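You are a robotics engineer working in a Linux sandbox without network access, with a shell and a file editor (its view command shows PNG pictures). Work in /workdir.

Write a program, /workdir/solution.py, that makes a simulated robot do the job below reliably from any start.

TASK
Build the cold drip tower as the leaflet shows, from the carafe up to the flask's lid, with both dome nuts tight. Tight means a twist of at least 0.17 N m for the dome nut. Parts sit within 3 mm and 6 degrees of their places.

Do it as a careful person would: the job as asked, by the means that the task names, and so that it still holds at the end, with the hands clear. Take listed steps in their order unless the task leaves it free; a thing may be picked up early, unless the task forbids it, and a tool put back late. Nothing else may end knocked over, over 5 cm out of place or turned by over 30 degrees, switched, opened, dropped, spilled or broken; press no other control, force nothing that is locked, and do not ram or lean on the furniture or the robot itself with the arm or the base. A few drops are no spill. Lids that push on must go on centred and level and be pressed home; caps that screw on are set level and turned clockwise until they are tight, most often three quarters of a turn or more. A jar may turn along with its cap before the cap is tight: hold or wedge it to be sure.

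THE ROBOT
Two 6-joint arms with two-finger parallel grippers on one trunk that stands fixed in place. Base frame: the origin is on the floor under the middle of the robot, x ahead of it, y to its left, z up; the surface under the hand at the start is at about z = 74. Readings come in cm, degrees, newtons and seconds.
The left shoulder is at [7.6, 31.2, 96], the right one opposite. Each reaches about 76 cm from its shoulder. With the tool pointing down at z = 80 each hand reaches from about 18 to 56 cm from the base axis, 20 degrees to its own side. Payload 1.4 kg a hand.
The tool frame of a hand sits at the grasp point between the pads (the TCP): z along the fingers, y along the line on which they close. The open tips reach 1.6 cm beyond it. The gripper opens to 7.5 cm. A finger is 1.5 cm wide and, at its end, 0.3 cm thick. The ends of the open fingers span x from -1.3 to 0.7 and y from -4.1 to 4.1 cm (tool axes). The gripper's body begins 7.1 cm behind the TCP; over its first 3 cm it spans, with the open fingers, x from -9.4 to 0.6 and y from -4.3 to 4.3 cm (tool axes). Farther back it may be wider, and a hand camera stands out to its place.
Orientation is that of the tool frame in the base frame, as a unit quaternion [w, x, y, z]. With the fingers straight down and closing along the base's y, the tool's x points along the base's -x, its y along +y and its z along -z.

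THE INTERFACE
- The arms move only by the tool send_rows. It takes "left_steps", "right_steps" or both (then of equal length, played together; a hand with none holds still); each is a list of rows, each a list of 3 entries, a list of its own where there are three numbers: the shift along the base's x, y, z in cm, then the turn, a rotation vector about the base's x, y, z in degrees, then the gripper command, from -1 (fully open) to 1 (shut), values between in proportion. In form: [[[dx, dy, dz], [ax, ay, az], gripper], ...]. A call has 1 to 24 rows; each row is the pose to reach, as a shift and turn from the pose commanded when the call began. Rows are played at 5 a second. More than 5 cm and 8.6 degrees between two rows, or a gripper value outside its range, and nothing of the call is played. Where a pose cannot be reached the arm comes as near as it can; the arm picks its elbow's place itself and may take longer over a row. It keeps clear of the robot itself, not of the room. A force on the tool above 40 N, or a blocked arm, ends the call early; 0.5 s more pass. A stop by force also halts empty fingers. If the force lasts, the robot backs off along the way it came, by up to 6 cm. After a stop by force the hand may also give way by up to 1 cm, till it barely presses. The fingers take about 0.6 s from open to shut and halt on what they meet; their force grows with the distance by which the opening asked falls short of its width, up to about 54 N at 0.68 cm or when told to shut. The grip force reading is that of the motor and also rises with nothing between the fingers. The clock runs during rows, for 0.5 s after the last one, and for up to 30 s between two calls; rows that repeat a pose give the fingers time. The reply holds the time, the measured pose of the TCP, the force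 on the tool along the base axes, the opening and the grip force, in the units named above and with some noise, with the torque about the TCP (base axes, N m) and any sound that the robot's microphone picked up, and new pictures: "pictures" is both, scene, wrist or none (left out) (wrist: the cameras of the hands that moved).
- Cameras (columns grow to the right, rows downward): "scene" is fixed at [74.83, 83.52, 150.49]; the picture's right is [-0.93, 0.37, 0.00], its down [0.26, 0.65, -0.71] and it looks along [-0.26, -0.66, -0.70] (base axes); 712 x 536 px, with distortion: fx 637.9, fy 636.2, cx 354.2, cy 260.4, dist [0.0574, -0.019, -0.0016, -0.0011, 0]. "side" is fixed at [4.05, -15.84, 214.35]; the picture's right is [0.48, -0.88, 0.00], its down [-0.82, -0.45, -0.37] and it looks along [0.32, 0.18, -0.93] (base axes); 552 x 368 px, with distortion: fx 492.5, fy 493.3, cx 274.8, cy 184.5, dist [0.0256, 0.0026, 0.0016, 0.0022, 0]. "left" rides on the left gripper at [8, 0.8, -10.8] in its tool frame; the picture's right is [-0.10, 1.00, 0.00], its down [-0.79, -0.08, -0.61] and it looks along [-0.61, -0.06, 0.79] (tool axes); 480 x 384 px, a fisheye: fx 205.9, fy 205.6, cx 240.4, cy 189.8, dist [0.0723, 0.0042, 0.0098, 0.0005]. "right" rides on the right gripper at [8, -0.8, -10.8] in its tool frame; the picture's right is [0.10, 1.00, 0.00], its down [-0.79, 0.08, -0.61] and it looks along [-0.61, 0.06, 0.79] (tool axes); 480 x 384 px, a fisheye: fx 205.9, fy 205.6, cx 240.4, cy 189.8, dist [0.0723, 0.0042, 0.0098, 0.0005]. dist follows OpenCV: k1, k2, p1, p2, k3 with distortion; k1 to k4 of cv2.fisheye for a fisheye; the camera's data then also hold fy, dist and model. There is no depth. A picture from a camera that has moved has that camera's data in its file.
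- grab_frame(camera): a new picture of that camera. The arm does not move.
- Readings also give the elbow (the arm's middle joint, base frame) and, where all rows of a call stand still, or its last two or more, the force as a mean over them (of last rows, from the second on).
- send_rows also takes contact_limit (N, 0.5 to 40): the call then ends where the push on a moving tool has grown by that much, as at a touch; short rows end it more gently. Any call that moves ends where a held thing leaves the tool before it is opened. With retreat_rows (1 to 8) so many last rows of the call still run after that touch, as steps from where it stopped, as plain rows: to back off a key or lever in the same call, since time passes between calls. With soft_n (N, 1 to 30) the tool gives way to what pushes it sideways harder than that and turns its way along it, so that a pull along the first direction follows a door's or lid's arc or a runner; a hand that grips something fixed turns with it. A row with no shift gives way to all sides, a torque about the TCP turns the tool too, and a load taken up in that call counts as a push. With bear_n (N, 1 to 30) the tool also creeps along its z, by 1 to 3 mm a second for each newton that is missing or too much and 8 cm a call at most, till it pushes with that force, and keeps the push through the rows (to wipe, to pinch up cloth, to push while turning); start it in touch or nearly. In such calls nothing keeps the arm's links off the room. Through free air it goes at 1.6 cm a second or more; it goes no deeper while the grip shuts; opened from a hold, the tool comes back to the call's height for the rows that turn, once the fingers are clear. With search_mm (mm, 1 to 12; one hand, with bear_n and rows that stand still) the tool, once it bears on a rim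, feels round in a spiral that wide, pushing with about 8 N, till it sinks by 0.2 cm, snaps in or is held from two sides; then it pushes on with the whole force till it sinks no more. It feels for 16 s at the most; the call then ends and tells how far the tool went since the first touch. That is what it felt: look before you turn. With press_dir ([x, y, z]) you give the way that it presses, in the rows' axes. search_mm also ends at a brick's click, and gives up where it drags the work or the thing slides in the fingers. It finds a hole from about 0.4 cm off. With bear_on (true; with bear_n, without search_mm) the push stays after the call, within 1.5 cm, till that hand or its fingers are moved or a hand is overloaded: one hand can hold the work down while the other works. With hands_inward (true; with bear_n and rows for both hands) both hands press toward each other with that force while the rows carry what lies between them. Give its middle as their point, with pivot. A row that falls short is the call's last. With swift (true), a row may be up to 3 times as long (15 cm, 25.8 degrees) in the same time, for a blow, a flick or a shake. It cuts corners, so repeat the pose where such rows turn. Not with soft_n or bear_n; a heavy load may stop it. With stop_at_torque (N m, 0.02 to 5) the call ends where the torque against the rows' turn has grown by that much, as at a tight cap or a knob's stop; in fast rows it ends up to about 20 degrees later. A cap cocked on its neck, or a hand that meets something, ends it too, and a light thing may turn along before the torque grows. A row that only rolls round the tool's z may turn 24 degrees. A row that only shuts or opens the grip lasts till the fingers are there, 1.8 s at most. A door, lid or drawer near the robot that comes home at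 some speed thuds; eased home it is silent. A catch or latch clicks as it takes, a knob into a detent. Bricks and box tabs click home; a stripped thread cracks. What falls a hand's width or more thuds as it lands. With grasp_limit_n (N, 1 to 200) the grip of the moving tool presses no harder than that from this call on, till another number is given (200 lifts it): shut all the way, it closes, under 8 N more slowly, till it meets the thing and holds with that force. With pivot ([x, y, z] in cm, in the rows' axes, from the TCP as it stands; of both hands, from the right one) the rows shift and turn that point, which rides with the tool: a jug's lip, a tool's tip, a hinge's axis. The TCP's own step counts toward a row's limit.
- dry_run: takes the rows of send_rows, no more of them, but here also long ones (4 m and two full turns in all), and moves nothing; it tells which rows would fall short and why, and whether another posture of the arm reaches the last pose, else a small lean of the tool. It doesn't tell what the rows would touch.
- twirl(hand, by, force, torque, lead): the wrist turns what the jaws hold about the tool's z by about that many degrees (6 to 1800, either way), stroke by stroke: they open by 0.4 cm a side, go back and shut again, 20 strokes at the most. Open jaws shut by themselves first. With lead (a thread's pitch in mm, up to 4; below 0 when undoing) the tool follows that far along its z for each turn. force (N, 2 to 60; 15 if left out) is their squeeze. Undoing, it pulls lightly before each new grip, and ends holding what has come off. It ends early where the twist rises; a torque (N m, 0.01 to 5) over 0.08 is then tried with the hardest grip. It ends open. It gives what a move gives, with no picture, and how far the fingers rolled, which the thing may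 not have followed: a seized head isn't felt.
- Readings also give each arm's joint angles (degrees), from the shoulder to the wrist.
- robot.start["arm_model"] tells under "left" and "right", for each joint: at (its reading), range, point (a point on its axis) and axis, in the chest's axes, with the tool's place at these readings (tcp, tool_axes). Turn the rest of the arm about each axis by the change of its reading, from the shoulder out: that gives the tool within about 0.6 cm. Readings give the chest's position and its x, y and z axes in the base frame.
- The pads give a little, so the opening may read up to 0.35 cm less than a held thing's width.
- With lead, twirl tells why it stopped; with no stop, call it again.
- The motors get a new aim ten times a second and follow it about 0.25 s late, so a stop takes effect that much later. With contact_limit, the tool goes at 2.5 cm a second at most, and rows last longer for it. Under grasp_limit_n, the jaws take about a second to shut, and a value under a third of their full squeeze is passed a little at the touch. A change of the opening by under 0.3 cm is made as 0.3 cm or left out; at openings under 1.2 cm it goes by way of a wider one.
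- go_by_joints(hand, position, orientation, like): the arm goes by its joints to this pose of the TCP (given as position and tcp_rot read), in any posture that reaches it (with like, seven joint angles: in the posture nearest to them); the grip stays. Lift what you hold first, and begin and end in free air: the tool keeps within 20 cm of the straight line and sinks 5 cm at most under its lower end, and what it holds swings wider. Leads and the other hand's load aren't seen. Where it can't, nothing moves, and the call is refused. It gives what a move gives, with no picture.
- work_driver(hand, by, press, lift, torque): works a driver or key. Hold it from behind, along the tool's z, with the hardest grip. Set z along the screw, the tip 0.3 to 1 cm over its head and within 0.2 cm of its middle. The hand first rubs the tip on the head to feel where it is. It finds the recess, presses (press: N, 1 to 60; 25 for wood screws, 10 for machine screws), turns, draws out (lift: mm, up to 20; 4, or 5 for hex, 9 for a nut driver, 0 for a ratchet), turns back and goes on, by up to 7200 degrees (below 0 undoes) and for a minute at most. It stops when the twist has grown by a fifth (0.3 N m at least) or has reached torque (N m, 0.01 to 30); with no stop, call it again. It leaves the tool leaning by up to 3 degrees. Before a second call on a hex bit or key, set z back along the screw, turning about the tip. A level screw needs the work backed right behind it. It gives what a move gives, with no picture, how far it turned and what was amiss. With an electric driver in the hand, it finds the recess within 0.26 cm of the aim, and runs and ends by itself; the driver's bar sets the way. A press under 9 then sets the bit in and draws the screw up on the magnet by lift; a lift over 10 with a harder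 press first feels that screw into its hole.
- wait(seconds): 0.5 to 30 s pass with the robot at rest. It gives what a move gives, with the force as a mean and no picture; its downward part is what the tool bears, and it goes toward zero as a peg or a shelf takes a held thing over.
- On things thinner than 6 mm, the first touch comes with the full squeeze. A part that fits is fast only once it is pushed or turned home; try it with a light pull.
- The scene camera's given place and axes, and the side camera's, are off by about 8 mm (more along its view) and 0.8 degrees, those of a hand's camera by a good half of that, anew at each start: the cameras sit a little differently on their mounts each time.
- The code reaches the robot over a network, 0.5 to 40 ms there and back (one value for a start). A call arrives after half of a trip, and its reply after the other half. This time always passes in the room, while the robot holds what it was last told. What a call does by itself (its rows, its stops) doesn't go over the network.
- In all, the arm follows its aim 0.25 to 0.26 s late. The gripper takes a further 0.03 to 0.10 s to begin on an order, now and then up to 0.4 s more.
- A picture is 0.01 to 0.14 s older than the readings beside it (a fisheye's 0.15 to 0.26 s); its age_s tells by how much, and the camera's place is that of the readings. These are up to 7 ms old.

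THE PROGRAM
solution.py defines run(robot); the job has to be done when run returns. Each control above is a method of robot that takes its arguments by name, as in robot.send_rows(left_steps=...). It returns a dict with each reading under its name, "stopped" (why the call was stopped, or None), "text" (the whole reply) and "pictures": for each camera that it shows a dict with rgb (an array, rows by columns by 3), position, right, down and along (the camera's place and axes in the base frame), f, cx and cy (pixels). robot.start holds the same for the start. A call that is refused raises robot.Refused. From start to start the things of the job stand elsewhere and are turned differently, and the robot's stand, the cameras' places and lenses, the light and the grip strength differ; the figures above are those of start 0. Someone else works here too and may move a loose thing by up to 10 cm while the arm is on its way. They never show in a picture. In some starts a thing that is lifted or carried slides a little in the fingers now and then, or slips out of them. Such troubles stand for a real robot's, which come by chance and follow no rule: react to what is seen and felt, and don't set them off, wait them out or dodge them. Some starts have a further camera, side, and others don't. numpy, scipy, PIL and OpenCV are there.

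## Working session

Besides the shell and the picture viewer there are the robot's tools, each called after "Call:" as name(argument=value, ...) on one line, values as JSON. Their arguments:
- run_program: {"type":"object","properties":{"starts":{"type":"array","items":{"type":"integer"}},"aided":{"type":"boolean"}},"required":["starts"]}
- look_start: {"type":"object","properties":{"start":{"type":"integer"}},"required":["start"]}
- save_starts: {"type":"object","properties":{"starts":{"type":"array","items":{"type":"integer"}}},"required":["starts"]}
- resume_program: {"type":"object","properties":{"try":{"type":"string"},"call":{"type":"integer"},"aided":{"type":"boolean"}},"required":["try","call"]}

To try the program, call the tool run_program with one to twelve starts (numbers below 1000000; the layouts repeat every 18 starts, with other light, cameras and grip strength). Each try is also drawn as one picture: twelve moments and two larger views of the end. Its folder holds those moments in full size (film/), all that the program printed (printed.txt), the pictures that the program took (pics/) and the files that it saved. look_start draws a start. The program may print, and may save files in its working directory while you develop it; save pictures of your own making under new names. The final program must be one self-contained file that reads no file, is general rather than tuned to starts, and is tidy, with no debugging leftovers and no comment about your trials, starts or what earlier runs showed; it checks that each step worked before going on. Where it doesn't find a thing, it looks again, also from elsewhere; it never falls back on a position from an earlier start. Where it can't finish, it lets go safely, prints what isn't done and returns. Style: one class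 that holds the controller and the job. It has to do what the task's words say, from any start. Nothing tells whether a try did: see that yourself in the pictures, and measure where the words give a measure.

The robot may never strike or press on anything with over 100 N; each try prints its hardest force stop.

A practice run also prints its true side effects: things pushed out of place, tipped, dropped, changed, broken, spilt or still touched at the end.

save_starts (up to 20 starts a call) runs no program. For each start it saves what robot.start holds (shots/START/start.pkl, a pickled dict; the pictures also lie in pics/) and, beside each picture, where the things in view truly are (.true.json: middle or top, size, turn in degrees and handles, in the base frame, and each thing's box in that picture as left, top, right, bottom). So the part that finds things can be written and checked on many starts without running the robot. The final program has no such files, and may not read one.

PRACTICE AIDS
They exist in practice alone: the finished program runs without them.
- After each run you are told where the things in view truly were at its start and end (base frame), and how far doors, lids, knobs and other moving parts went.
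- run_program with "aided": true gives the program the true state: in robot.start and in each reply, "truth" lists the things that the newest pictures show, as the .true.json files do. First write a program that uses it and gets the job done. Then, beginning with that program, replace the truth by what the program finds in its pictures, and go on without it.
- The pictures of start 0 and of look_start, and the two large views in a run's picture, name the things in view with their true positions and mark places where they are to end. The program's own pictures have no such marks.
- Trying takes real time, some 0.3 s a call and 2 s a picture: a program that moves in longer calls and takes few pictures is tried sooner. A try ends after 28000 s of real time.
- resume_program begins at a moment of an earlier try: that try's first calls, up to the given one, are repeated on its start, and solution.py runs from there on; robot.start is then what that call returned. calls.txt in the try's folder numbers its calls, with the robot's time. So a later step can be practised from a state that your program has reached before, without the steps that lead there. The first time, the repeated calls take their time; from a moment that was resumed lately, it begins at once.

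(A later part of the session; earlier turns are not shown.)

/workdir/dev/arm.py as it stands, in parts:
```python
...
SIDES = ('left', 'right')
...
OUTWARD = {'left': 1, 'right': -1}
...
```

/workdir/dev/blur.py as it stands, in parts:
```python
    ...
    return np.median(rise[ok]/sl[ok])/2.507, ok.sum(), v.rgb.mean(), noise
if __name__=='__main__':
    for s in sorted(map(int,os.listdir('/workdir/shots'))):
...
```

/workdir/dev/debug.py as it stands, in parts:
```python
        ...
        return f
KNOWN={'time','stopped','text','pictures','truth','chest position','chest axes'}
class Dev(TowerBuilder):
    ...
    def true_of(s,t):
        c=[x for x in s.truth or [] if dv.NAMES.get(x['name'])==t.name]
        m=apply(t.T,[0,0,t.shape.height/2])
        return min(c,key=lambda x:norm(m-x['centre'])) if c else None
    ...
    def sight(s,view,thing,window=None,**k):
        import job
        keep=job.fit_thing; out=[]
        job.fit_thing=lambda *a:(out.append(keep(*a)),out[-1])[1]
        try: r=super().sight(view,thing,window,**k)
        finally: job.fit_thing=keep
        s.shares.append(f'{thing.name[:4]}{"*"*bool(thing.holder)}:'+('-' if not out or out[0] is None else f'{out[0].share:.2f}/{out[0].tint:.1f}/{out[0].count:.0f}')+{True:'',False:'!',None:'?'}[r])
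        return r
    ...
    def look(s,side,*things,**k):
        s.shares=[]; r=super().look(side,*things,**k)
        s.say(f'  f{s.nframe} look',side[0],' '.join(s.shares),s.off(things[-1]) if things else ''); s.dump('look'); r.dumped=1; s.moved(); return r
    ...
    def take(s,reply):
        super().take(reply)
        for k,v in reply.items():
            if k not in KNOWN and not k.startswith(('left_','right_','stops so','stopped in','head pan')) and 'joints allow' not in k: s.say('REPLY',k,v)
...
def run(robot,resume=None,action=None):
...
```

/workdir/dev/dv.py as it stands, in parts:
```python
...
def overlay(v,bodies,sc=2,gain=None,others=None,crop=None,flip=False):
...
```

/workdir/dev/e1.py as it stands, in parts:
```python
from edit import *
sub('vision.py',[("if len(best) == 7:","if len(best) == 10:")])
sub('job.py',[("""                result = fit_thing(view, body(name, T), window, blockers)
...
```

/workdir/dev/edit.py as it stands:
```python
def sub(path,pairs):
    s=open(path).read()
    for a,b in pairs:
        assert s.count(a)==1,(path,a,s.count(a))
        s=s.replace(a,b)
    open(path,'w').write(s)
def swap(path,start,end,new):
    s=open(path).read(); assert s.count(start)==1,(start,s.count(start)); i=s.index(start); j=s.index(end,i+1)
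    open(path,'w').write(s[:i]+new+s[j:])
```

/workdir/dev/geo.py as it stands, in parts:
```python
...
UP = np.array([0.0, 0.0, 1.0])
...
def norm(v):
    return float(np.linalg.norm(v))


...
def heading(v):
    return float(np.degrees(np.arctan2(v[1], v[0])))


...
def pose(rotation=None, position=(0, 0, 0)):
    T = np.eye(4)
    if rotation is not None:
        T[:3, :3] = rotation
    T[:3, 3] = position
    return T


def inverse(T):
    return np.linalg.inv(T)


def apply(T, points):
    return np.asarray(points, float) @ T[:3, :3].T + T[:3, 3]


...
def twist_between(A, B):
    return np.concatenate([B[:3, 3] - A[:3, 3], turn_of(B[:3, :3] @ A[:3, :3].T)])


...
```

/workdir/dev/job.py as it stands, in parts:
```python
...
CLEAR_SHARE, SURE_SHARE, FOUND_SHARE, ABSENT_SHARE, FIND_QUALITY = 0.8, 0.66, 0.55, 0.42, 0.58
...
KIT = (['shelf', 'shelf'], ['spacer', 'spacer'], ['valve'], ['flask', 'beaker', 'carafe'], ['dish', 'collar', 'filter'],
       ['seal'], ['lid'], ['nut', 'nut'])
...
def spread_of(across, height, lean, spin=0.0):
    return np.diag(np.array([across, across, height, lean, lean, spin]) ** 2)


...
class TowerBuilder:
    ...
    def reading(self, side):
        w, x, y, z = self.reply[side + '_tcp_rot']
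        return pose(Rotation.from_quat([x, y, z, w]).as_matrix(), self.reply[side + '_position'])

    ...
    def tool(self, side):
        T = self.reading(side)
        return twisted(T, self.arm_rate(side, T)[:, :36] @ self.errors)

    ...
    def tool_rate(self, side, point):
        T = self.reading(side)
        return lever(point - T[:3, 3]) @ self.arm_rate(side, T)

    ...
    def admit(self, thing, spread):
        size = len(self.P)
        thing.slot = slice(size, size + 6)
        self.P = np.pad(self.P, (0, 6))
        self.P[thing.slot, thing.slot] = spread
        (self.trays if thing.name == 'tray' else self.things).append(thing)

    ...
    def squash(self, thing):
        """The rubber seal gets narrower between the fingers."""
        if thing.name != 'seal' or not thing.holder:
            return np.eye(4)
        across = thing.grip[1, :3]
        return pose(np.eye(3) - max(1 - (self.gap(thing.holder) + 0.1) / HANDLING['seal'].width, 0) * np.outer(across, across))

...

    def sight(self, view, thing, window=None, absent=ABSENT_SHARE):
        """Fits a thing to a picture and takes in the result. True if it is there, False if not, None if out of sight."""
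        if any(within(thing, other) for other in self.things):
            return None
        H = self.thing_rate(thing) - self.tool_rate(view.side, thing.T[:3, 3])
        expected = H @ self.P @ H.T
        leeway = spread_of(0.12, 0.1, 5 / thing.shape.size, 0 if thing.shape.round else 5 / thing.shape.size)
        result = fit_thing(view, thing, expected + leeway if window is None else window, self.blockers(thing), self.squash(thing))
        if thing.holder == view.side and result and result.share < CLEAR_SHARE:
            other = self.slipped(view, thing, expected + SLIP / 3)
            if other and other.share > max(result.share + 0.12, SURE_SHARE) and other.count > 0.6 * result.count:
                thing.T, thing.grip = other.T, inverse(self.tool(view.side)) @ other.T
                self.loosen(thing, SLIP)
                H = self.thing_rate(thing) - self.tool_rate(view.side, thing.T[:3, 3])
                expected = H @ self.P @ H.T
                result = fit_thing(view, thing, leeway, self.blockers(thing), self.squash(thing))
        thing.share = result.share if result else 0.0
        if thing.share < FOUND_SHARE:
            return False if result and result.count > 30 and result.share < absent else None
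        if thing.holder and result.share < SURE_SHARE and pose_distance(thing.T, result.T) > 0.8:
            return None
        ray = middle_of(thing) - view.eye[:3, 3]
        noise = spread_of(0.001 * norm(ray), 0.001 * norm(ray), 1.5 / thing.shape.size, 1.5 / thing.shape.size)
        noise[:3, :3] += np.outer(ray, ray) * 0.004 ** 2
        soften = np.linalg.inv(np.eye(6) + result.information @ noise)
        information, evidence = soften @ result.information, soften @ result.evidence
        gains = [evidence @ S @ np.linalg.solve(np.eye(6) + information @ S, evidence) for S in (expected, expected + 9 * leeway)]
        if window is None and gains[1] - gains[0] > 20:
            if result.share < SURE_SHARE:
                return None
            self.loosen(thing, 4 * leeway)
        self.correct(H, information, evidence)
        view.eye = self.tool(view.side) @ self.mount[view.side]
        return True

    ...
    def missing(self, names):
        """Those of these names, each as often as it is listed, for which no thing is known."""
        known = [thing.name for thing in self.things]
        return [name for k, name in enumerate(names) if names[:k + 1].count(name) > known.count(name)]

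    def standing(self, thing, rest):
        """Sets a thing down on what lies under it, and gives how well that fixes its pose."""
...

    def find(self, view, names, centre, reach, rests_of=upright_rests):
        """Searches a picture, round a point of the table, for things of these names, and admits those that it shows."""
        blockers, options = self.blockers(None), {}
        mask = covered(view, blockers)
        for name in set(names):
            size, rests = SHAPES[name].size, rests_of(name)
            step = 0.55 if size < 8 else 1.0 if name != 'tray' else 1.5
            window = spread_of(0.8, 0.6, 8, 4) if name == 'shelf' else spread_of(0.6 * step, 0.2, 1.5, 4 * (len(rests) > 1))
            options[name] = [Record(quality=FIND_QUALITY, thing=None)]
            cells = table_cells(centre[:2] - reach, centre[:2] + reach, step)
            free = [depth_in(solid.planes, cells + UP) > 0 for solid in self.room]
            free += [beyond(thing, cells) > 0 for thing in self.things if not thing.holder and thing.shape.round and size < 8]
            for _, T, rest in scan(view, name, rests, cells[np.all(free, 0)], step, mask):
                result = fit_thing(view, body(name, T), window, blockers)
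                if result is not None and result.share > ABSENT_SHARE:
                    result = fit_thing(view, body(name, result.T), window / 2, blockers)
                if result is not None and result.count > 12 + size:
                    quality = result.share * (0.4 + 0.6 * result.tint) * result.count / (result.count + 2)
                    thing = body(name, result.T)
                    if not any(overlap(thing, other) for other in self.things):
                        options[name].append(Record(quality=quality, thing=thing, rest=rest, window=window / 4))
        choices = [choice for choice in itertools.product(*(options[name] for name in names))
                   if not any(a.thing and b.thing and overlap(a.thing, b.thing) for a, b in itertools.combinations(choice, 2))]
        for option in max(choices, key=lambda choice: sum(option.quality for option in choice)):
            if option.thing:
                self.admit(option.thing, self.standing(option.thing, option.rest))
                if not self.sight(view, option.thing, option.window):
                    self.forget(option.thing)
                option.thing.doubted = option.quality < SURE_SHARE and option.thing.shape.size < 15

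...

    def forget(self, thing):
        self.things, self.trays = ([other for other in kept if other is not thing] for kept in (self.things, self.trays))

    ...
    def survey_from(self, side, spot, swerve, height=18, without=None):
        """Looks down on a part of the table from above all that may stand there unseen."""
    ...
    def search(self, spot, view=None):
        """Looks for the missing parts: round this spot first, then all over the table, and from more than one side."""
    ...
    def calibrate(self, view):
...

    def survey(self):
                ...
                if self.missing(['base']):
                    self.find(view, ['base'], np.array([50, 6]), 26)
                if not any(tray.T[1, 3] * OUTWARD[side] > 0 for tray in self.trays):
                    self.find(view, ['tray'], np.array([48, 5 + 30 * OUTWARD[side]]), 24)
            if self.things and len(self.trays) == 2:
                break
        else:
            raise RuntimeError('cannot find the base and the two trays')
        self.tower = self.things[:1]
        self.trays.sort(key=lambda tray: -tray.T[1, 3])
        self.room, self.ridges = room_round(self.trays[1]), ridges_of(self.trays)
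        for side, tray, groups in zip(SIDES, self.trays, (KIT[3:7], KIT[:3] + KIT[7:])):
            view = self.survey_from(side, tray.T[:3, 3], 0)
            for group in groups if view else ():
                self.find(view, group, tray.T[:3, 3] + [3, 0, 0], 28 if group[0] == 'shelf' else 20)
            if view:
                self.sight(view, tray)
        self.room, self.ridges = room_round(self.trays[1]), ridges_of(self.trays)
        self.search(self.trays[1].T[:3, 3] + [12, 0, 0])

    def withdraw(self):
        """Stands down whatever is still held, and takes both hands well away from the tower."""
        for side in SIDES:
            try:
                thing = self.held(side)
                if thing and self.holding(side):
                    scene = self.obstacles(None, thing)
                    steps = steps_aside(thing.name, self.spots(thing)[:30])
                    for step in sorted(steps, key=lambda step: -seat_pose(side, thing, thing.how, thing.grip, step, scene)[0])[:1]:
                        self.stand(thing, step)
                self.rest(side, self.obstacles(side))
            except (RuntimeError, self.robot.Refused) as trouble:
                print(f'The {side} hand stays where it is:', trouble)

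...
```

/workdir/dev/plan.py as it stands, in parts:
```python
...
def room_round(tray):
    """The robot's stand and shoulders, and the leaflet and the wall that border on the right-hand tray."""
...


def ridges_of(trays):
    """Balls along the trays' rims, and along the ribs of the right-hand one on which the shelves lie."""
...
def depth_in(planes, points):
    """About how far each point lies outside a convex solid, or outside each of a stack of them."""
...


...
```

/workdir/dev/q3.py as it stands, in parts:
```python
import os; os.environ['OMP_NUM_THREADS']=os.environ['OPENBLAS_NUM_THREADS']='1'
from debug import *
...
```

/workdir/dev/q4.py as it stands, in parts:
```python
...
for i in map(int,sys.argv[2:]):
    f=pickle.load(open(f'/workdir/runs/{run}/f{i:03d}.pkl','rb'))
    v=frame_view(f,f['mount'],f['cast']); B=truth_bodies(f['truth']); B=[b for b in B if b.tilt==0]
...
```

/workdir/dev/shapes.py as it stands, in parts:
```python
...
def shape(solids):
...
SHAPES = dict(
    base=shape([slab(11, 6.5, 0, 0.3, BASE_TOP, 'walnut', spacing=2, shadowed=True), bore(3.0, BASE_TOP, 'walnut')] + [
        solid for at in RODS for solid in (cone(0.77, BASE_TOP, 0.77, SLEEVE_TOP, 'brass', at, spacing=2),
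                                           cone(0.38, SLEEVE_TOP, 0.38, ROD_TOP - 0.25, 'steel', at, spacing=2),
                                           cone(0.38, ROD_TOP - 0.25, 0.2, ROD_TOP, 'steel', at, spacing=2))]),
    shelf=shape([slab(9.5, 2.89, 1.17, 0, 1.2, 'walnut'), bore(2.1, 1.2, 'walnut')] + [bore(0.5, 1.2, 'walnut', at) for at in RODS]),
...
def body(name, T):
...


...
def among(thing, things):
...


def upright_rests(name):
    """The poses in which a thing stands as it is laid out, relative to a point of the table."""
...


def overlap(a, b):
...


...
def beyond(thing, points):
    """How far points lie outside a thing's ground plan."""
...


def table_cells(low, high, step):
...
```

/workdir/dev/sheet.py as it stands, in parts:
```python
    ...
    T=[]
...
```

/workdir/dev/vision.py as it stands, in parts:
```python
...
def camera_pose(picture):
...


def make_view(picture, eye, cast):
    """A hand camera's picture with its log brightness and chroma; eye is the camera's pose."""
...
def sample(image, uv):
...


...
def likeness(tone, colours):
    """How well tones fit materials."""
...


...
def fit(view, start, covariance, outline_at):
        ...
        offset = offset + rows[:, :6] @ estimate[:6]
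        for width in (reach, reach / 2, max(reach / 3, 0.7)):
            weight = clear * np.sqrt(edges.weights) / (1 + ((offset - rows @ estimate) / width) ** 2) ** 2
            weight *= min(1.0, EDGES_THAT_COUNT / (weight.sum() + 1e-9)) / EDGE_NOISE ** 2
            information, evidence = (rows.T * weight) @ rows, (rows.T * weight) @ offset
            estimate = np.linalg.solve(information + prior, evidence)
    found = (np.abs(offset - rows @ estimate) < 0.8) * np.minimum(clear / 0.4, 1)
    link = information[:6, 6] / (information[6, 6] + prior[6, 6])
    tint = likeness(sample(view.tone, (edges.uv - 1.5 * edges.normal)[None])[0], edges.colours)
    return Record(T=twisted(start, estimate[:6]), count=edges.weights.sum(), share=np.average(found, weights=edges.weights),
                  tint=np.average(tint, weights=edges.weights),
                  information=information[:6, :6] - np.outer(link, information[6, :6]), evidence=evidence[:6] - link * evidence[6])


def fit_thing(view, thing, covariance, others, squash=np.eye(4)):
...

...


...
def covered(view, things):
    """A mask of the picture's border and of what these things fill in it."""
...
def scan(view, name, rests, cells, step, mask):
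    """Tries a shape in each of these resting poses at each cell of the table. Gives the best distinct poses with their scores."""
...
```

View /workdir/v/s.png

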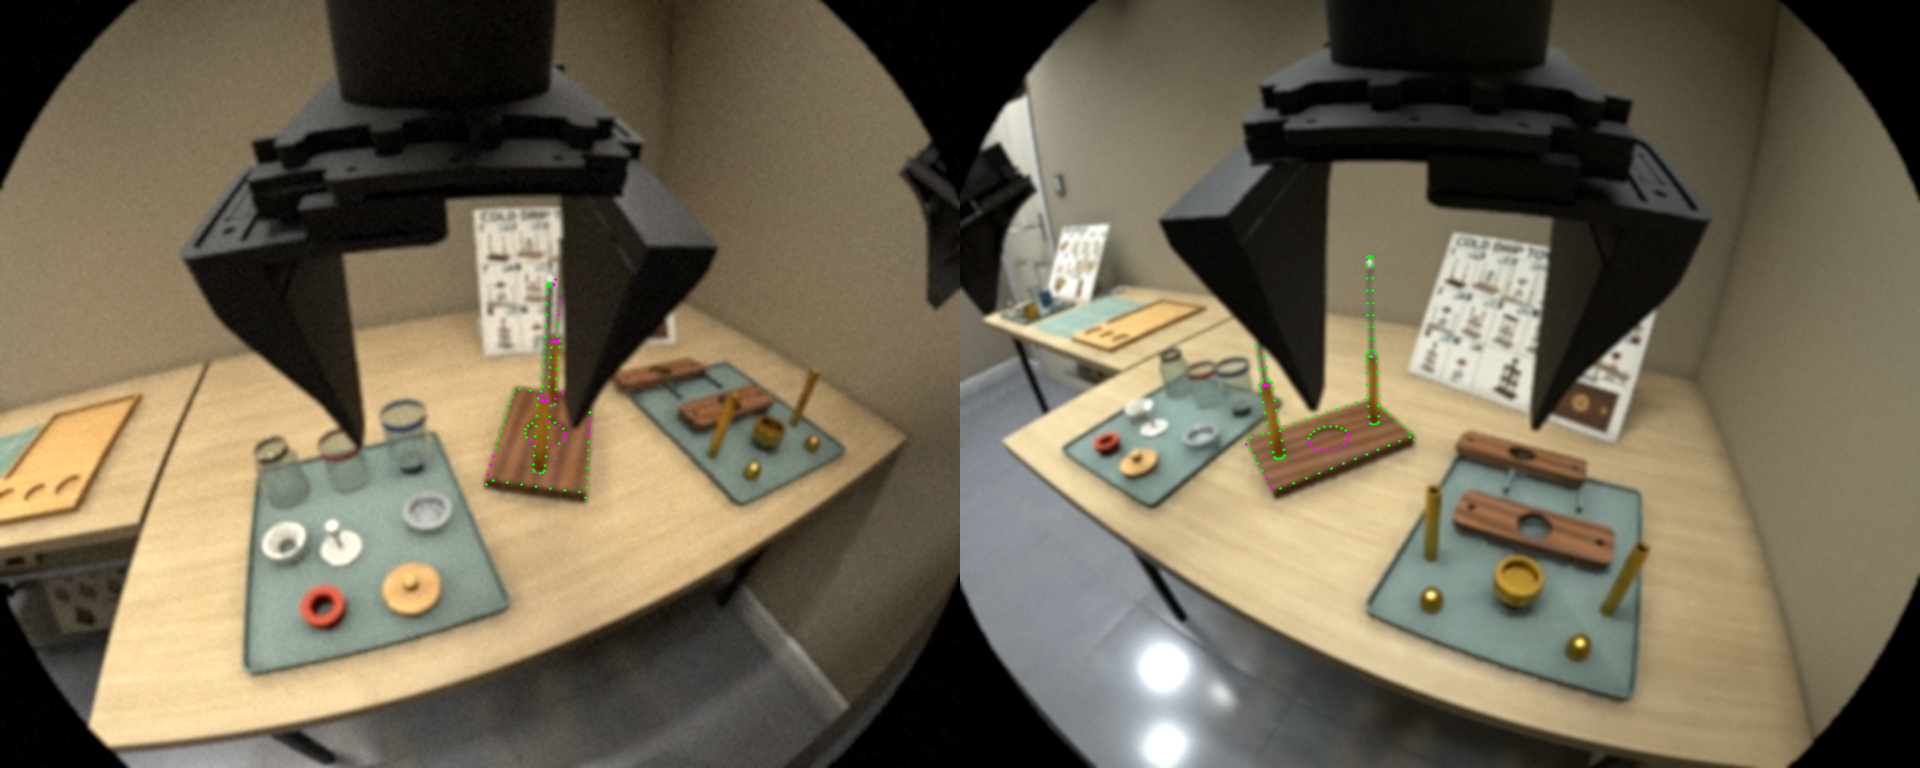

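```bash
cd /workdir/dev; cp job.py job_048.py; python3 - <<'E'
from edit import *
sub('job.py',[
("""    def sight(self, view, thing, window=None, absent=ABSENT_SHARE):
        \"\"\"Fits a thing to a picture and takes in the result. True if it is there, False if not, None if out of sight.\"\"\"""",
"""    def sight(self, view, thing, window=None, absent=ABSENT_SHARE, seen_at=None):
        \"\"\"Fits a thing to a picture and takes in the result. True if it is there, False if not, None if out of sight.\"\"\""""),
("""        result = fit_thing(view, thing, expected + leeway if window is None else window, self.blockers(thing), self.squash(thing))
""","""        start = thing if seen_at is None else body(thing.name, seen_at)
        result = fit_thing(view, start, expected + leeway if window is None else window, self.blockers(thing), self.squash(thing))
"""),
("""        information, evidence = soften @ result.information, soften @ result.evidence
""","""        information = soften @ result.information
        evidence = soften @ result.evidence + information @ twist_between(thing.T, start.T)
"""),
])
swap('job.py','    def find(self','    def forget(','''    def camera_doubt(self, view, point):
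        """How far from standing on the table a thing at this point may seem, for all that is known of the camera's pose."""
        ray, M = point - view.eye[:3, 3], np.diag([0.0, 0, 0, 1, 1, 0])
        M[:3, 2] = ray / min(ray[2], -0.3 * norm(ray))
        H = M @ self.tool_rate(view.side, point)
        return H @ self.P @ H.T

    def find(self, view, names, centre, reach, rests_of=upright_rests):
        """Searches a picture, round a point of the table, for things of these names, and admits those that it shows."""
        blockers, options = self.blockers(None), {}
        mask = covered(view, blockers)
        for name in set(names):
            size, rests = SHAPES[name].size, rests_of(name)
            step = 0.55 if size < 8 else 1.0 if name != 'tray' else 1.5
            near = spread_of(0.8, 0.6, 8, 4) if name == 'shelf' else spread_of(0.6 * step, 0.2, 1.5, 4 * (len(rests) > 1))
            options[name] = [Record(quality=FIND_QUALITY, thing=None)]
            cells = table_cells(centre[:2] - reach, centre[:2] + reach, step)
            free = [depth_in(solid.planes, cells + UP) > 0 for solid in self.room]
            free += [beyond(thing, cells) > 0 for thing in self.things if not thing.holder and thing.shape.round and size < 8]
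            for _, T, rest in scan(view, name, rests, cells[np.all(free, 0)], step, mask):
                window = near + self.camera_doubt(view, T[:3, 3])
                result = fit_thing(view, body(name, T), window, blockers)
                if result is not None and result.share > ABSENT_SHARE:
                    result = fit_thing(view, body(name, result.T), window / 2, blockers)
                if result is not None and result.count > 12 + size:
                    quality = result.share * (0.4 + 0.6 * result.tint) * result.count / (result.count + 2)
                    thing = body(name, result.T)
                    if not any(overlap(thing, other) for other in self.things):
                        options[name].append(Record(quality=quality, thing=thing, rest=rest, window=near / 4))
        choices = [choice for choice in itertools.product(*(options[name] for name in names))
                   if not any(a.thing and b.thing and overlap(a.thing, b.thing) for a, b in itertools.combinations(choice, 2))]
        eye = view.eye
        for option in max(choices, key=lambda choice: sum(option.quality for option in choice)):
            if option.thing:
                thing = option.thing
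                thing.T = seen_at = view.eye @ inverse(eye) @ thing.T
                self.admit(thing, self.standing(thing, option.rest))
                if not self.sight(view, thing, option.window, seen_at=seen_at):
                    self.forget(thing)
                thing.doubted = option.quality < SURE_SHARE and thing.shape.size < 15

    def take_stock(self, view, centre, reach):
        """Forgets the loose parts that a picture shows to have left their places, and searches it for all that are missing.

        Where one of several that look alike is missing, the others in view are told apart anew."""
        shown = []
        for thing in [thing for thing in self.things if not thing.holder and not among(thing, self.tower)]:
            seen = self.sight(view, thing, absent=FOUND_SHARE) if norm(thing.T[:2, 3] - centre[:2]) < reach else None
            shown += [thing] * bool(seen)
            if seen is False:
                self.forget(thing)
        for group in filter(self.missing, KIT):
            for thing in shown:
                if thing.name in group and len(set(group)) > 1 and np.abs(thing.T[:2, 3] - centre[:2]).max() < reach - 3:
                    self.forget(thing)
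            self.find(view, self.missing(group), centre, reach)

''')
E
cat > q5.py <<'E'
import os; os.environ['OMP_NUM_THREADS']=os.environ['OPENBLAS_NUM_THREADS']='1'
from debug import *
import glob,job
from multiprocessing import Pool
class Rep(Dev):
    def say(s,*a): s.out.append(' '.join(map(str,a)))
    def dump(s,tag): pass
    def load(s,f):
        s.take(dict(f['read'])); s.truth=f['truth']; side=f['cam']
        s.mount.setdefault(side,inverse(s.reading(side))@camera_pose(f['pic']))
        v=make_view(f['pic'],s.tool(side)@s.mount[side],s.cast[side]); v.side=side; return v
    def view(s,side): return s.load(s.next)
def f(run):
    F=[pickle.load(open(p,'rb')) for p in sorted(glob.glob(run+'/f0[01]?.pkl'))[:9]]
    s=Rep(Record(start=dict(F[0]['read']),n=0)); s.out=[]; k=0
    while F[k]['tag']=='find':
        view=s.load(F[k]); side=view.side
        if k<2: s.calibrate(view)
        for t in s.things: s.sight(view,t)
        if s.missing(['base']): s.find(view,['base'],np.array([50,6]),26)
        if not any(tray.T[1,3]*OUTWARD[side]>0 for tray in s.trays): s.find(view,['tray'],np.array([48,5+30*OUTWARD[side]]),24)
        k+=1
        if s.things and len(s.trays)==2 and k%2==0: break
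    if len(s.trays)<2: return run+' FAIL '+'\n'.join(s.out)
    s.trays.sort(key=lambda tray:-tray.T[1,3]); s.room=room_round(s.trays[1]); s.tower=s.things[:1]
    for side,tray,groups in zip(SIDES,s.trays,(KIT[3:7],KIT[:3]+KIT[7:])):
        s.next=next(x for x in F if x['tag']=='look' and x['cam']==side); view=s.look(side)
        for g in groups: s.find(view,g,tray.T[:3,3]+[3,0,0],28 if g[0]=='shelf' else 20)
        s.sight(view,tray)
    s.truth=[t for x in F for t in x['truth']][::-1]
    E=np.array([apply(t.T,[0,0,t.shape.height/2])-s.true_of(t)['centre'] for t in s.things]); m=np.median(E,0); r=np.linalg.norm(E-m,axis=1)
    o=f'{run.split("/")[-1]} views {k} common {m} rest {np.median(r):.2f} max {r.max():.2f} {s.things[r.argmax()].name} base {s.out[0].split("base:")[-1][:12]} trays {[round(float(t.share),2) for t in s.trays]} min share {min((round(float(t.share),2),t.name) for t in s.things)} doubted {[t.name for t in s.things if t.doubted]} missing {s.missing(sum(KIT,[]))}'
    return o+('\n'+'\n'.join(s.out) if os.environ.get('V') else '')
if __name__=='__main__':
    runs=[p for a in sys.argv[1:] for p in sorted(glob.glob('/workdir/runs/'+a))]
    with Pool(2) as P: print('\n'.join(P.map(f,runs,1)))
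E
time python3 q5.py '043*' '047*' '048*'
```

```text
043_start1 views 3 common [0.27 0.02 0.  ] rest 0.08 max 0.14 flask base REPLY arm_mo trays [0.99, 0.97] min share (0.81, 'lid') doubted [] missing []
043_start10 views 2 common [0.21 0.04 0.01] rest 0.08 max 0.21 shelf base REPLY arm_mo trays [0.96, 0.92] min share (0.81, 'flask') doubted [] missing []
043_start11 views 2 common [ 0.22 -0.07  0.  ] rest 0.13 max 0.18 spacer base REPLY arm_mo trays [0.98, 0.94] min share (0.74, 'shelf') doubted ['shelf'] missing []
043_start12 views 3 common [ 0.15 -0.22  0.02] rest 0.12 max 0.22 shelf base REPLY arm_mo trays [0.91, 0.93] min share (0.8, 'flask') doubted [] missing []
043_start14 views 2 common [0.18 0.18 0.02] rest 0.07 max 0.23 shelf base REPLY arm_mo trays [0.96, 0.89] min share (0.88, 'shelf') doubted [] missing []
/workdir/runs/043_start15 FAIL REPLY arm_model {'left': {'at': [17.21, 14.71, 0.0, 89.66, 75.54, 90.21, 17.12], 'range': [[-148.0, 173.0], [-88.0, 118.0], [0.0, 0.0], [2.0, 175.0], [-88.0, 88.0], [2.0, 178.0], [-118.0, 118.0]], 'point': [[6.0, 30.0, -4.09], [7.91, 29.41, 0.0], [7.91, 29.41, 0.0], [14.31, 27.42, 25.53], [38.41, 19.96, 25.27], [42.19, 18.79, 17.87], [38.43, 19.97, 14.34]], 'axis': [[0.0, 0.0, -1.0], [0.2959, 0.9552, 0.0], [0.0, 0.0, 0.0], [0.2959, 0.9552, 0.0], [0.2959, 0.9552, 0.0], [0.9552, -0.2959, 0.0015], [-0.0025, -0.0031, 1.0]], 'slides': [False, False, False, False, False, False, False], 'tcp': [34.06, 20.02, 1.22], 'tool_axes': [[-1.0, 0.0015, -0.0025], [0.0015, 1.0, 0.0031], [0.0025, 0.0031, -1.0]]}, 'right': {'at': [32.23, 17.51, 0.0, 86.07, 76.34, 90.07, 31.97], 'range': [[-148.0, 173.0], [-88.0, 118.0], [0.0, 0.0], [2.0, 175.0], [-88.0, 88.0], [2.0, 178.0], [-118.0, 118.0]], 'point': [[6.0, -30.0, -4.09], [7.69, -28.93, 0.0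], [7.69, -28.93, 0.0], [14.41, -24.7, 25.18], [35.75, -11.24, 25.26], [39.1, -9.13, 17.86], [35.76, -11.24, 14.33]], 'axis': [[0.0, 0.0, 1.0], [-0.5333, 0.8459, 0.0], [0.0, 0.0, 0.0], [-0.5333, 0.8459, 0.0], [-0.5333, 0.8459, 0.0], [-0.8459, -0.5333, -0.0013], [0.0018, -0.0004, -1.0]], 'slides': [False, False, False, False, False, False, False], 'tcp': [31.39, -11.27, 1.22], 'tool_axes': [[-1.0, -0.0046, -0.0018], [-0.0046, 1.0, -0.0004], [0.0018, -0.0004, -1.0]]}}
  f0 find l ['base'] base:0.88/0.8/220 base err[ 0.51 -0.   -0.  ] lean 0.0/0
  f0 find l ['tray'] tray:0.96/0.8/38 tray [33.84 42.07] 88
REPLY arm_model {'left': {'at': [17.21, 14.71, 0.0, 89.66, 75.54, 90.21, 17.12], 'range': [[-148.0, 173.0], [-88.0, 118.0], [0.0, 0.0], [2.0, 175.0], [-88.0, 88.0], [2.0, 178.0], [-118.0, 118.0]], 'point': [[6.0, 30.0, -4.09], [7.91, 29.41, 0.0], [7.91, 29.41, 0.0], [14.31, 27.42, 25.53], [38.41, 19.96, 25.27], [42.19, 18.79, 17.87], [38.43, 19.97, 14.34]], 'axis': [[0.0, 0.0, -1.0], [0.2959, 0.9552, 0.0], [0.0, 0.0, 0.0], [0.2959, 0.9552, 0.0], [0.2959, 0.9552, 0.0], [0.9552, -0.2959, 0.0015], [-0.0025, -0.0031, 1.0]], 'slides': [False, False, False, False, False, False, False], 'tcp': [34.06, 20.02, 1.22], 'tool_axes': [[-1.0, 0.0015, -0.0025], [0.0015, 1.0, 0.0031], [0.0025, 0.0031, -1.0]]}, 'right': {'at': [32.23, 17.51, 0.0, 86.07, 76.34, 90.07, 31.97], 'range': [[-148.0, 173.0], [-88.0, 118.0], [0.0, 0.0], [2.0, 175.0], [-88.0, 88.0], [2.0, 178.0], [-118.0, 118.0]], 'point': [[6.0, -30.0, -4.09], [7.69, -28.93, 0.0], [7.69, -28.93, 0.0], [14.41, -24.7, 25.18], [35.75, -11.24, 25.26], [39.1, -9.13, 17.86], [35.76, -11.24, 14.33]], 'axis': [[0.0, 0.0, 1.0], [-0.5333, 0.8459, 0.0], [0.0, 0.0, 0.0], [-0.5333, 0.8459, 0.0], [-0.5333, 0.8459, 0.0], [-0.8459, -0.5333, -0.0013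], [0.0018, -0.0004, -1.0]], 'slides': [False, False, False, False, False, False, False], 'tcp': [31.39, -11.27, 1.22], 'tool_axes': [[-1.0, -0.0046, -0.0018], [-0.0046, 1.0, -0.0004], [0.0018, -0.0004, -1.0]]}}
  f0 find r ['tray']  
043_start3 views 2 common [0.26 0.16 0.01] rest 0.09 max 0.13 beaker base REPLY arm_mo trays [0.91, 0.98] min share (0.81, 'lid') doubted [] missing []
043_start5 views 3 common [-0.11  0.01  0.  ] rest 0.13 max 0.36 shelf base REPLY arm_mo trays [0.83, 0.87] min share (0.88, 'beaker') doubted [] missing []
043_start6 views 2 common [0.12 0.19 0.  ] rest 0.14 max 0.32 shelf base REPLY arm_mo trays [0.98, 0.98] min share (0.83, 'lid') doubted [] missing []
043_start7 views 2 common [ 0.   -0.17  0.01] rest 0.22 max 0.59 shelf base REPLY arm_mo trays [0.93, 0.96] min share (0.82, 'flask') doubted [] missing []
043_start8 views 3 common [ 0.17 -0.19 -0.  ] rest 0.21 max 0.55 collar base REPLY arm_mo trays [0.97, 0.96] min share (0.75, 'collar') doubted [] missing []
/workdir/runs/043_start9 FAIL REPLY arm_model {'left': {'at': [-37.45, 4.11, 0.0, 102.24, 73.03, 90.52, -37.41], 'range': [[-148.0, 173.0], [-88.0, 118.0], [0.0, 0.0], [2.0, 175.0], [-88.0, 88.0], [2.0, 178.0], [-118.0, 118.0]], 'point': [[6.0, 30.0, -4.09], [7.59, 31.21, 0.0], [7.59, 31.21, 0.0], [9.09, 32.36, 26.33], [29.09, 47.69, 25.2], [32.29, 50.14, 17.84], [29.17, 47.79, 14.27]], 'axis': [[0.0, 0.0, -1.0], [-0.6081, 0.7939, 0.0], [0.0, 0.0, 0.0], [-0.6081, 0.7939, 0.0], [-0.6081, 0.7939, 0.0], [0.7938, 0.6081, 0.0109], [-0.0031, -0.0138, 0.9999]], 'slides': [False, False, False, False, False, False, False], 'tcp': [24.81, 47.96, 1.15], 'tool_axes': [[-1.0, -0.0008, -0.0031], [-0.0008, 0.9999, 0.0138], [0.0031, 0.0138, -0.9999]]}, 'right': {'at': [41.91, 12.51, 0.0, 87.66, 79.61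, 90.13, 41.79], 'range': [[-148.0, 173.0], [-88.0, 118.0], [0.0, 0.0], [2.0, 175.0], [-88.0, 88.0], [2.0, 178.0], [-118.0, 118.0]], 'point': [[6.0, -30.0, -4.09], [7.49, -28.66, 0.0], [7.49, -28.66, 0.0], [11.74, -24.84, 25.77], [30.48, -8.03, 27.35], [33.44, -5.37, 19.97], [30.52, -8.01, 16.42]], 'axis': [[0.0, 0.0, 1.0], [-0.6679, 0.7442, 0.0], [0.0, 0.0, 0.0], [-0.6679, 0.7442, 0.0], [-0.6679, 0.7442, 0.0], [-0.7442, -0.6679, -0.0038], [0.0043, 0.0009, -1.0]], 'slides': [False, False, False, False, False, False, False], 'tcp': [26.17, -8.01, 3.31], 'tool_axes': [[-1.0, -0.0021, -0.0043], [-0.0021, 1.0, 0.0009], [0.0043, 0.0009, -1.0]]}}
  f0 find l ['base'] base:0.88/0.8/239 base err[ 0.51 -0.17  0.  ] lean 0.0/0
  f0 find l ['tray'] tray:0.93/0.8/43 tray [38.46 43.52] 91
REPLY arm_model {'left': {'at': [-37.45, 4.11, 0.0, 102.24, 73.03, 90.52, -37.41], 'range': [[-148.0, 173.0], [-88.0, 118.0], [0.0, 0.0], [2.0, 175.0], [-88.0, 88.0], [2.0, 178.0], [-118.0, 118.0]], 'point': [[6.0, 30.0, -4.09], [7.59, 31.21, 0.0], [7.59, 31.21, 0.0], [9.09, 32.36, 26.33], [29.09, 47.69, 25.2], [32.29, 50.14, 17.84], [29.17, 47.79, 14.27]], 'axis': [[0.0, 0.0, -1.0], [-0.6081, 0.7939, 0.0], [0.0, 0.0, 0.0], [-0.6081, 0.7939, 0.0], [-0.6081, 0.7939, 0.0], [0.7938, 0.6081, 0.0109], [-0.0031, -0.0138, 0.9999]], 'slides': [False, False, False, False, False, False, False], 'tcp': [24.81, 47.96, 1.15], 'tool_axes': [[-1.0, -0.0008, -0.0031], [-0.0008, 0.9999, 0.0138], [0.0031, 0.0138, -0.9999]]}, 'right': {'at': [41.91, 12.51, 0.0, 87.66, 79.61, 90.13, 41.79], 'range': [[-148.0, 173.0], [-88.0, 118.0], [0.0, 0.0], [2.0, 175.0], [-88.0, 88.0], [2.0, 178.0], [-118.0, 118.0]], 'point': [[6.0, -30.0, -4.09], [7.49, -28.66, 0.0], [7.49, -28.66, 0.0], [11.74, -24.84, 25.77], [30.48, -8.03, 27.35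], [33.44, -5.37, 19.97], [30.52, -8.01, 16.42]], 'axis': [[0.0, 0.0, 1.0], [-0.6679, 0.7442, 0.0], [0.0, 0.0, 0.0], [-0.6679, 0.7442, 0.0], [-0.6679, 0.7442, 0.0], [-0.7442, -0.6679, -0.0038], [0.0043, 0.0009, -1.0]], 'slides': [False, False, False, False, False, False, False], 'tcp': [26.17, -8.01, 3.31], 'tool_axes': [[-1.0, -0.0021, -0.0043], [-0.0021, 1.0, 0.0009], [0.0043, 0.0009, -1.0]]}}
  f0 find r ['tray']  
047_start0 views 2 common [0.02 0.24 0.  ] rest 0.14 max 0.67 shelf base REPLY arm_mo trays [0.91, 0.96] min share (0.75, 'collar') doubted ['flask'] missing []
047_start13 views 2 common [0.12 0.49 0.03] rest 0.17 max 0.63 spacer base REPLY arm_mo trays [1.0, 0.96] min share (0.77, 'flask') doubted [] missing []
047_start16 views 2 common [ 0.13 -0.01  0.  ] rest 0.11 max 0.39 shelf base REPLY arm_mo trays [0.99, 0.52] min share (0.87, 'collar') doubted [] missing []
047_start4 views 2 common [ 0.11 -0.49  0.  ] rest 0.13 max 0.21 beaker base REPLY arm_mo trays [0.97, 0.58] min share (0.85, 'flask') doubted [] missing []
048_start31 views 2 common [0.14 0.46 0.03] rest 0.18 max 1.06 shelf base REPLY arm_mo trays [0.97, 0.98] min share (0.81, 'flask') doubted [] missing []
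048_start34 views 2 common [0.1  0.05 0.  ] rest 0.10 max 0.31 shelf base REPLY arm_mo trays [0.95, 0.53] min share (0.79, 'base') doubted ['spacer'] missing []
048_start36 views 2 common [0.06 0.22 0.01] rest 0.17 max 0.70 shelf base REPLY arm_mo trays [0.93, 0.96] min share (0.8, 'lid') doubted [] missing []
048_start43 views 4 common [ 0.23 -0.19  0.  ] rest 0.20 max 0.55 shelf base REPLY arm_mo trays [0.89, 0.92] min share (0.71, 'collar') doubted [] missing []
real	1m8.686s
user	2m10.840s
sys	0m3.812s
```

```bash
cd /workdir/dev; sed -i "s/KNOWN={'time',/KNOWN={'time','arm_model',/" debug.py; cat > q6.py <<'E'
from q5 import *
import dv
def g(run):
    F=[pickle.load(open(p,'rb')) for p in sorted(glob.glob(run+'/f0[01]?.pkl'))[:9]]
    s=Rep(Record(start=dict(F[0]['read']),n=0)); s.out=[]
    v=s.load(F[0]); s.calibrate(v); s.find(v,['base'],np.array([50,6]),26)
    v=s.load(F[1]); s.calibrate(v); s.sight(v,s.things[0]); bl=s.blockers(None); mask=covered(v,bl)
    c=np.array([48,-25]); res=[]
    for sc,T,rest in scan(v,'tray',upright_rests('tray'),table_cells(c-24,c+24,1.5),1.5,mask):
        w=spread_of(.9,.2,1.5,4)+s.camera_doubt(v,T[:3,3]); r=fit_thing(v,body('tray',T),w,bl); r=r and fit_thing(v,body('tray',r.T),w/2,bl)
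        if r: res.append((r.share*(.4+.6*r.tint)*r.count/(r.count+2),r,sc))
    print(run[-12:],' | '.join('%.2f (%.2f %.2f %.0f) %s %.0f'%(q,r.share,r.tint,r.count,r.T[:2,3].round(1),heading(r.T[:3,0])) for q,r,sc in sorted(res,key=lambda x:-x[0])[:3]))
    return dv.overlay(v,[body('tray',max(res,key=lambda x:x[0])[1].T)],1,others=bl,flip=True)
ims=[g('/workdir/runs/'+r) for r in ('043_start15','043_start9','047_start16','047_start4','048_start34','048_start43')]
cv2.imwrite('/workdir/v/s.png',np.vstack([np.hstack(ims[:3]),np.hstack(ims[3:])])[...,::-1])
E
python3 q6.py
```

```text
/043_start15 0.56 (0.74 0.65 46) [ 34.4 -18.9] 89 | 0.46 (0.53 0.85 37) [ 27.2 -18.9] 89 | 0.46 (0.59 0.68 40) [ 30.5 -19. ] 89
s/043_start9 0.55 (0.74 0.63 52) [ 39.3 -19.8] 83 | 0.44 (0.59 0.65 33) [ 24.4 -20.2] 173 | 0.43 (0.53 0.76 45) [ 33.  -18.9] 83
/047_start16 0.68 (0.78 0.87 36) [ 29.3 -24.1] 88 | 0.59 (0.76 0.72 26) [ 20.9 -23.8] 88 | 0.54 (0.74 0.62 40) [ 33.7 -24.2] 88
s/047_start4 0.62 (0.70 0.87 43) [ 35.7 -23.8] 91 | 0.62 (0.71 0.84 42) [ 36.7 -23.6] 92 | 0.61 (0.81 0.64 47) [ 39.9 -23.5] 91
/048_start34 0.65 (0.75 0.87 36) [ 29.4 -24.1] 88 | 0.61 (0.75 0.78 27) [ 20.9 -23.7] 88 | 0.54 (0.74 0.60 41) [ 33.7 -24.2] 88
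/048_start43 0.58 (0.78 0.62 65) [ 55.  -23.1] 88 | 0.55 (0.74 0.61 66) [ 55.  -23.1] 88 | 0.39 (0.54 0.59 65) [ 53.1 -24.8] -2
```

View /workdir/v/s.png

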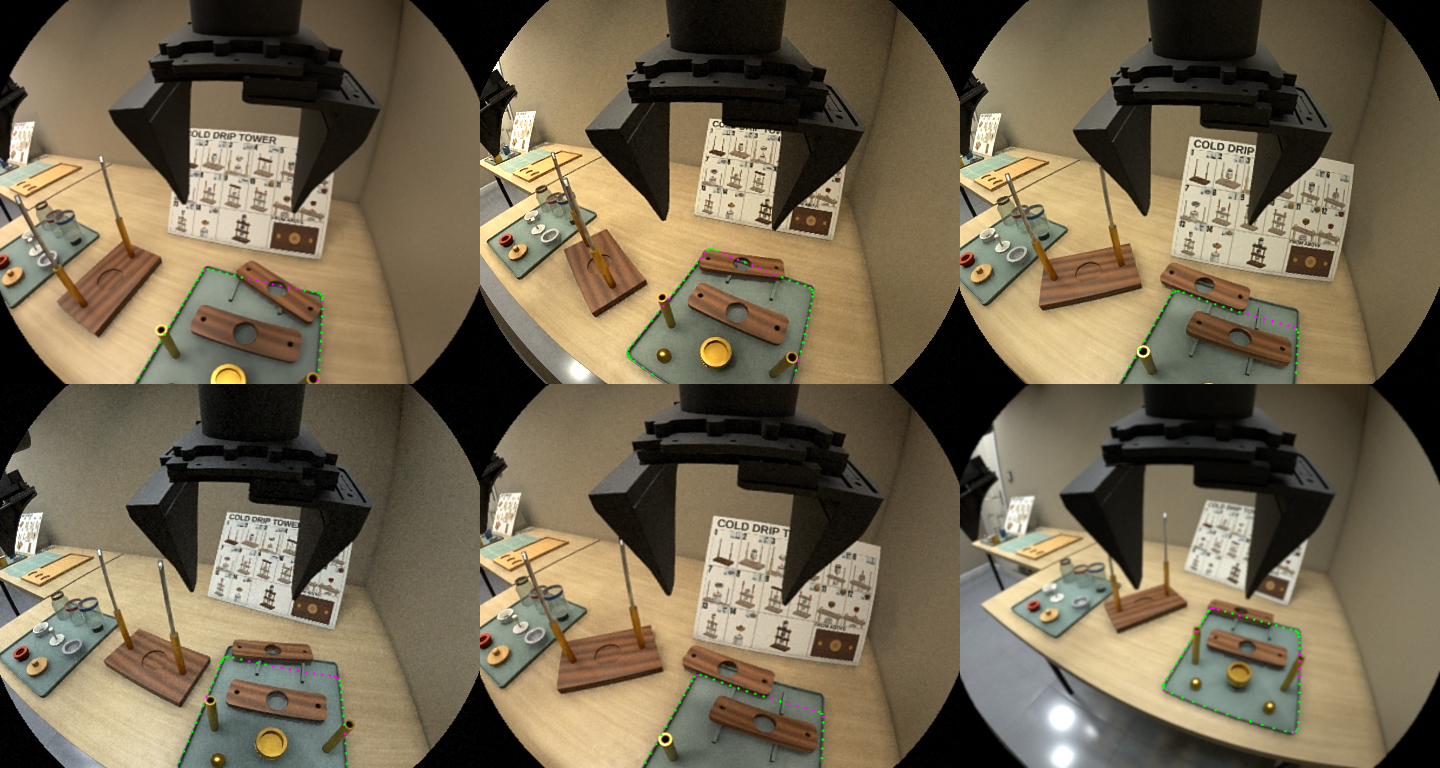

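```bash
cd /workdir/dev; python3 - <<'E'
from edit import *
sub('vision.py',[("""    tint = likeness(sample(view.tone, (edges.uv - 1.5 * edges.normal)[None])[0], edges.colours)
""","""    tint = likeness(sample(view.tone, np.stack([edges.uv - depth * edges.normal for depth in (1.5, 3.5)])), edges.colours).max(0)
""")])
swap('job.py','        self.tower = self.things[:1]\n','    def withdraw','''        self.tower = self.things[:1]
        self.arrange()
        for side, tray, groups in zip(SIDES, list(self.trays), (KIT[3:7], KIT[:3] + KIT[7:])):
            view = self.survey_from(side, tray.T[:3, 3], 0)
            if view:
                self.find(view, ['tray'], tray.T[:3, 3], 13)
                self.trays = [other for other in self.trays if other is not tray or len(self.trays) == 2]
                self.arrange()
                for group in groups:
                    self.find(view, group, self.trays[side == 'right'].T[:3, 3] + [3, 0, 0], 28 if group[0] == 'shelf' else 20)
                self.sight(view, self.trays[side == 'right'])
        self.arrange()
        self.search(self.trays[1].T[:3, 3] + [12, 0, 0])

    def arrange(self):
        """Works out from the trays where the leaflet, the wall and the ribs are."""
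        self.trays.sort(key=lambda tray: -tray.T[1, 3])
        self.room, self.ridges = room_round(self.trays[1]), ridges_of(self.trays)

''')
sub('job.py',[("            free = [depth_in(solid.planes, cells + UP) > 0 for solid in self.room]\n","            free = [depth_in(solid.planes, cells + UP) > 0 for solid in self.room]\n")])
sub('q5.py',[("""        for g in groups: s.find(view,g,tray.T[:3,3]+[3,0,0],28 if g[0]=='shelf' else 20)
        s.sight(view,tray)""","""        s.find(view,['tray'],tray.T[:3,3],13); s.trays=[o for o in s.trays if o is not tray or len(s.trays)==2]; s.arrange(); new=s.trays[side=='right']; s.mv.append('kept' if new is tray else round(norm(new.T[:2,3]-tray.T[:2,3]),1)); tray=new
        for g in groups: s.find(view,g,tray.T[:3,3]+[3,0,0],28 if g[0]=='shelf' else 20)
        s.sight(view,tray)"""),("zip(SIDES,s.trays,(KIT","zip(SIDES,list(s.trays),(KIT"),("s.out=[]; k=0","s.out=[]; k=0; s.mv=[]"),("base {s.out[0].split(\"base:\")[-1][:12]}","moved {s.mv}")])
E
python3 q6.py;  python3 q5.py '043*' '047*' '048*' | cut -c1-200
```

```text
/043_start15 0.59 (0.74 0.72 46) [ 34.4 -18.9] 89 | 0.49 (0.53 0.94 37) [ 27.2 -18.9] 89 | 0.49 (0.59 0.77 40) [ 30.5 -19. ] 89
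s/043_start9 0.58 (0.74 0.70 52) [ 39.3 -19.8] 83 | 0.45 (0.53 0.82 45) [ 33.  -18.9] 83 | 0.44 (0.59 0.66 33) [ 24.4 -20.2] 173
/047_start16 0.71 (0.78 0.95 36) [ 29.3 -24.1] 88 | 0.67 (0.76 0.91 26) [ 20.9 -23.8] 88 | 0.57 (0.74 0.69 40) [ 33.7 -24.2] 88
s/047_start4 0.63 (0.71 0.89 42) [ 36.7 -23.6] 92 | 0.63 (0.70 0.91 43) [ 35.7 -23.8] 91 | 0.62 (0.81 0.66 47) [ 39.9 -23.5] 91
/048_start34 0.69 (0.75 0.94 36) [ 29.4 -24.1] 88 | 0.67 (0.75 0.92 27) [ 20.9 -23.7] 88 | 0.57 (0.74 0.67 41) [ 33.7 -24.2] 88
/048_start43 0.63 (0.78 0.73 65) [ 55.  -23.1] 88 | 0.60 (0.74 0.72 66) [ 55.  -23.1] 88 | 0.41 (0.54 0.63 65) [ 53.1 -24.8] -2
043_start1 views 2 common [0.28 0.   0.01] rest 0.08 max 0.11 filter moved [0.2, 0.2] trays [0.99, 0.95] min share (0.83, 'lid') doubted [] missing []
043_start10 views 2 common [0.24 0.1  0.04] rest 0.10 max 0.49 shelf moved [0.1, 0.3] trays [0.98, 0.94] min share (0.83, 'flask') doubted [] missing []
043_start11 views 2 common [0.23 0.04 0.02] rest 0.17 max 0.39 shelf moved [0.1, 0.4] trays [0.98, 0.94] min share (0.72, 'shelf') doubted ['shelf'] missing []
043_start12 views 3 common [ 0.19 -0.2   0.02] rest 0.12 max 0.20 shelf moved [0.2, 0.3] trays [0.92, 0.95] min share (0.8, 'flask') doubted [] missing []
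043_start14 views 2 common [0.23 0.16 0.03] rest 0.17 max 0.30 shelf moved [0.2, 0.3] trays [0.96, 0.93] min share (0.87, 'shelf') doubted [] missing []
043_start15 views 2 common [ 0.3  -0.02  0.02] rest 0.16 max 0.49 shelf moved [0.1, 0.0] trays [0.92, 0.68] min share (0.68, 'collar') doubted ['beaker', 'carafe', 'collar'] missing []
043_start3 views 2 common [0.27 0.27 0.01] rest 0.14 max 0.24 nut moved [0.1, 0.3] trays [0.91, 0.97] min share (0.78, 'lid') doubted [] missing []
043_start5 views 3 common [-0.08 -0.    0.  ] rest 0.14 max 0.42 shelf moved [0.2, 0.3] trays [0.78, 0.91] min share (0.88, 'beaker') doubted [] missing []
043_start6 views 2 common [0.12 0.19 0.01] rest 0.15 max 0.35 shelf moved [0.2, 0.0] trays [0.98, 0.98] min share (0.84, 'lid') doubted [] missing []
043_start7 views 2 common [ 0.   -0.15  0.01] rest 0.18 max 0.55 shelf moved [0.0, 0.1] trays [0.94, 0.96] min share (0.83, 'flask') doubted [] missing []
043_start8 views 2 common [ 0.13 -0.2   0.01] rest 0.18 max 0.47 collar moved [0.2, 2.0] trays [0.95, 0.96] min share (0.66, 'collar') doubted ['collar'] missing []
043_start9 views 2 common [ 0.18 -0.02  0.03] rest 0.17 max 0.35 shelf moved [0.0, 0.5] trays [1.0, 0.98] min share (0.9, 'flask') doubted [] missing []
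047_start0 views 2 common [-0.    0.26  0.  ] rest 0.11 max 1.05 shelf moved [0.2, 0.1] trays [0.91, 0.96] min share (0.76, 'collar') doubted ['flask'] missing []
047_start13 views 2 common [0.09 0.51 0.02] rest 0.14 max 1.11 shelf moved [0.1, 0.2] trays [1.0, 0.96] min share (0.77, 'flask') doubted [] missing []
047_start16 views 2 common [0.13 0.08 0.  ] rest 0.14 max 0.40 shelf moved [0.1, 'kept'] trays [0.98, 0.49] min share (0.87, 'valve') doubted [] missing []
047_start4 views 2 common [ 0.03 -0.44  0.  ] rest 0.14 max 0.27 shelf moved [0.2, 3.4] trays [0.92, 0.92] min share (0.86, 'carafe') doubted [] missing []
048_start31 views 2 common [0.17 0.44 0.01] rest 0.12 max 1.11 shelf moved [0.1, 0.3] trays [0.97, 0.96] min share (0.81, 'flask') doubted [] missing []
048_start34 views 2 common [ 0.1   0.07 -0.  ] rest 0.11 max 0.38 shelf moved [0.2, 4.1] trays [0.98, 0.88] min share (0.79, 'base') doubted [] missing []
048_start36 views 2 common [-0.01  0.35  0.01] rest 0.14 max 0.54 shelf moved [0.2, 0.4] trays [0.93, 0.83] min share (0.75, 'lid') doubted [] missing []
048_start43 views 2 common [ 0.28 -0.18  0.01] rest 0.24 max 0.39 shelf moved [0.2, 0.3] trays [0.9, 0.93] min share (0.71, 'collar') doubted [] missing []
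```

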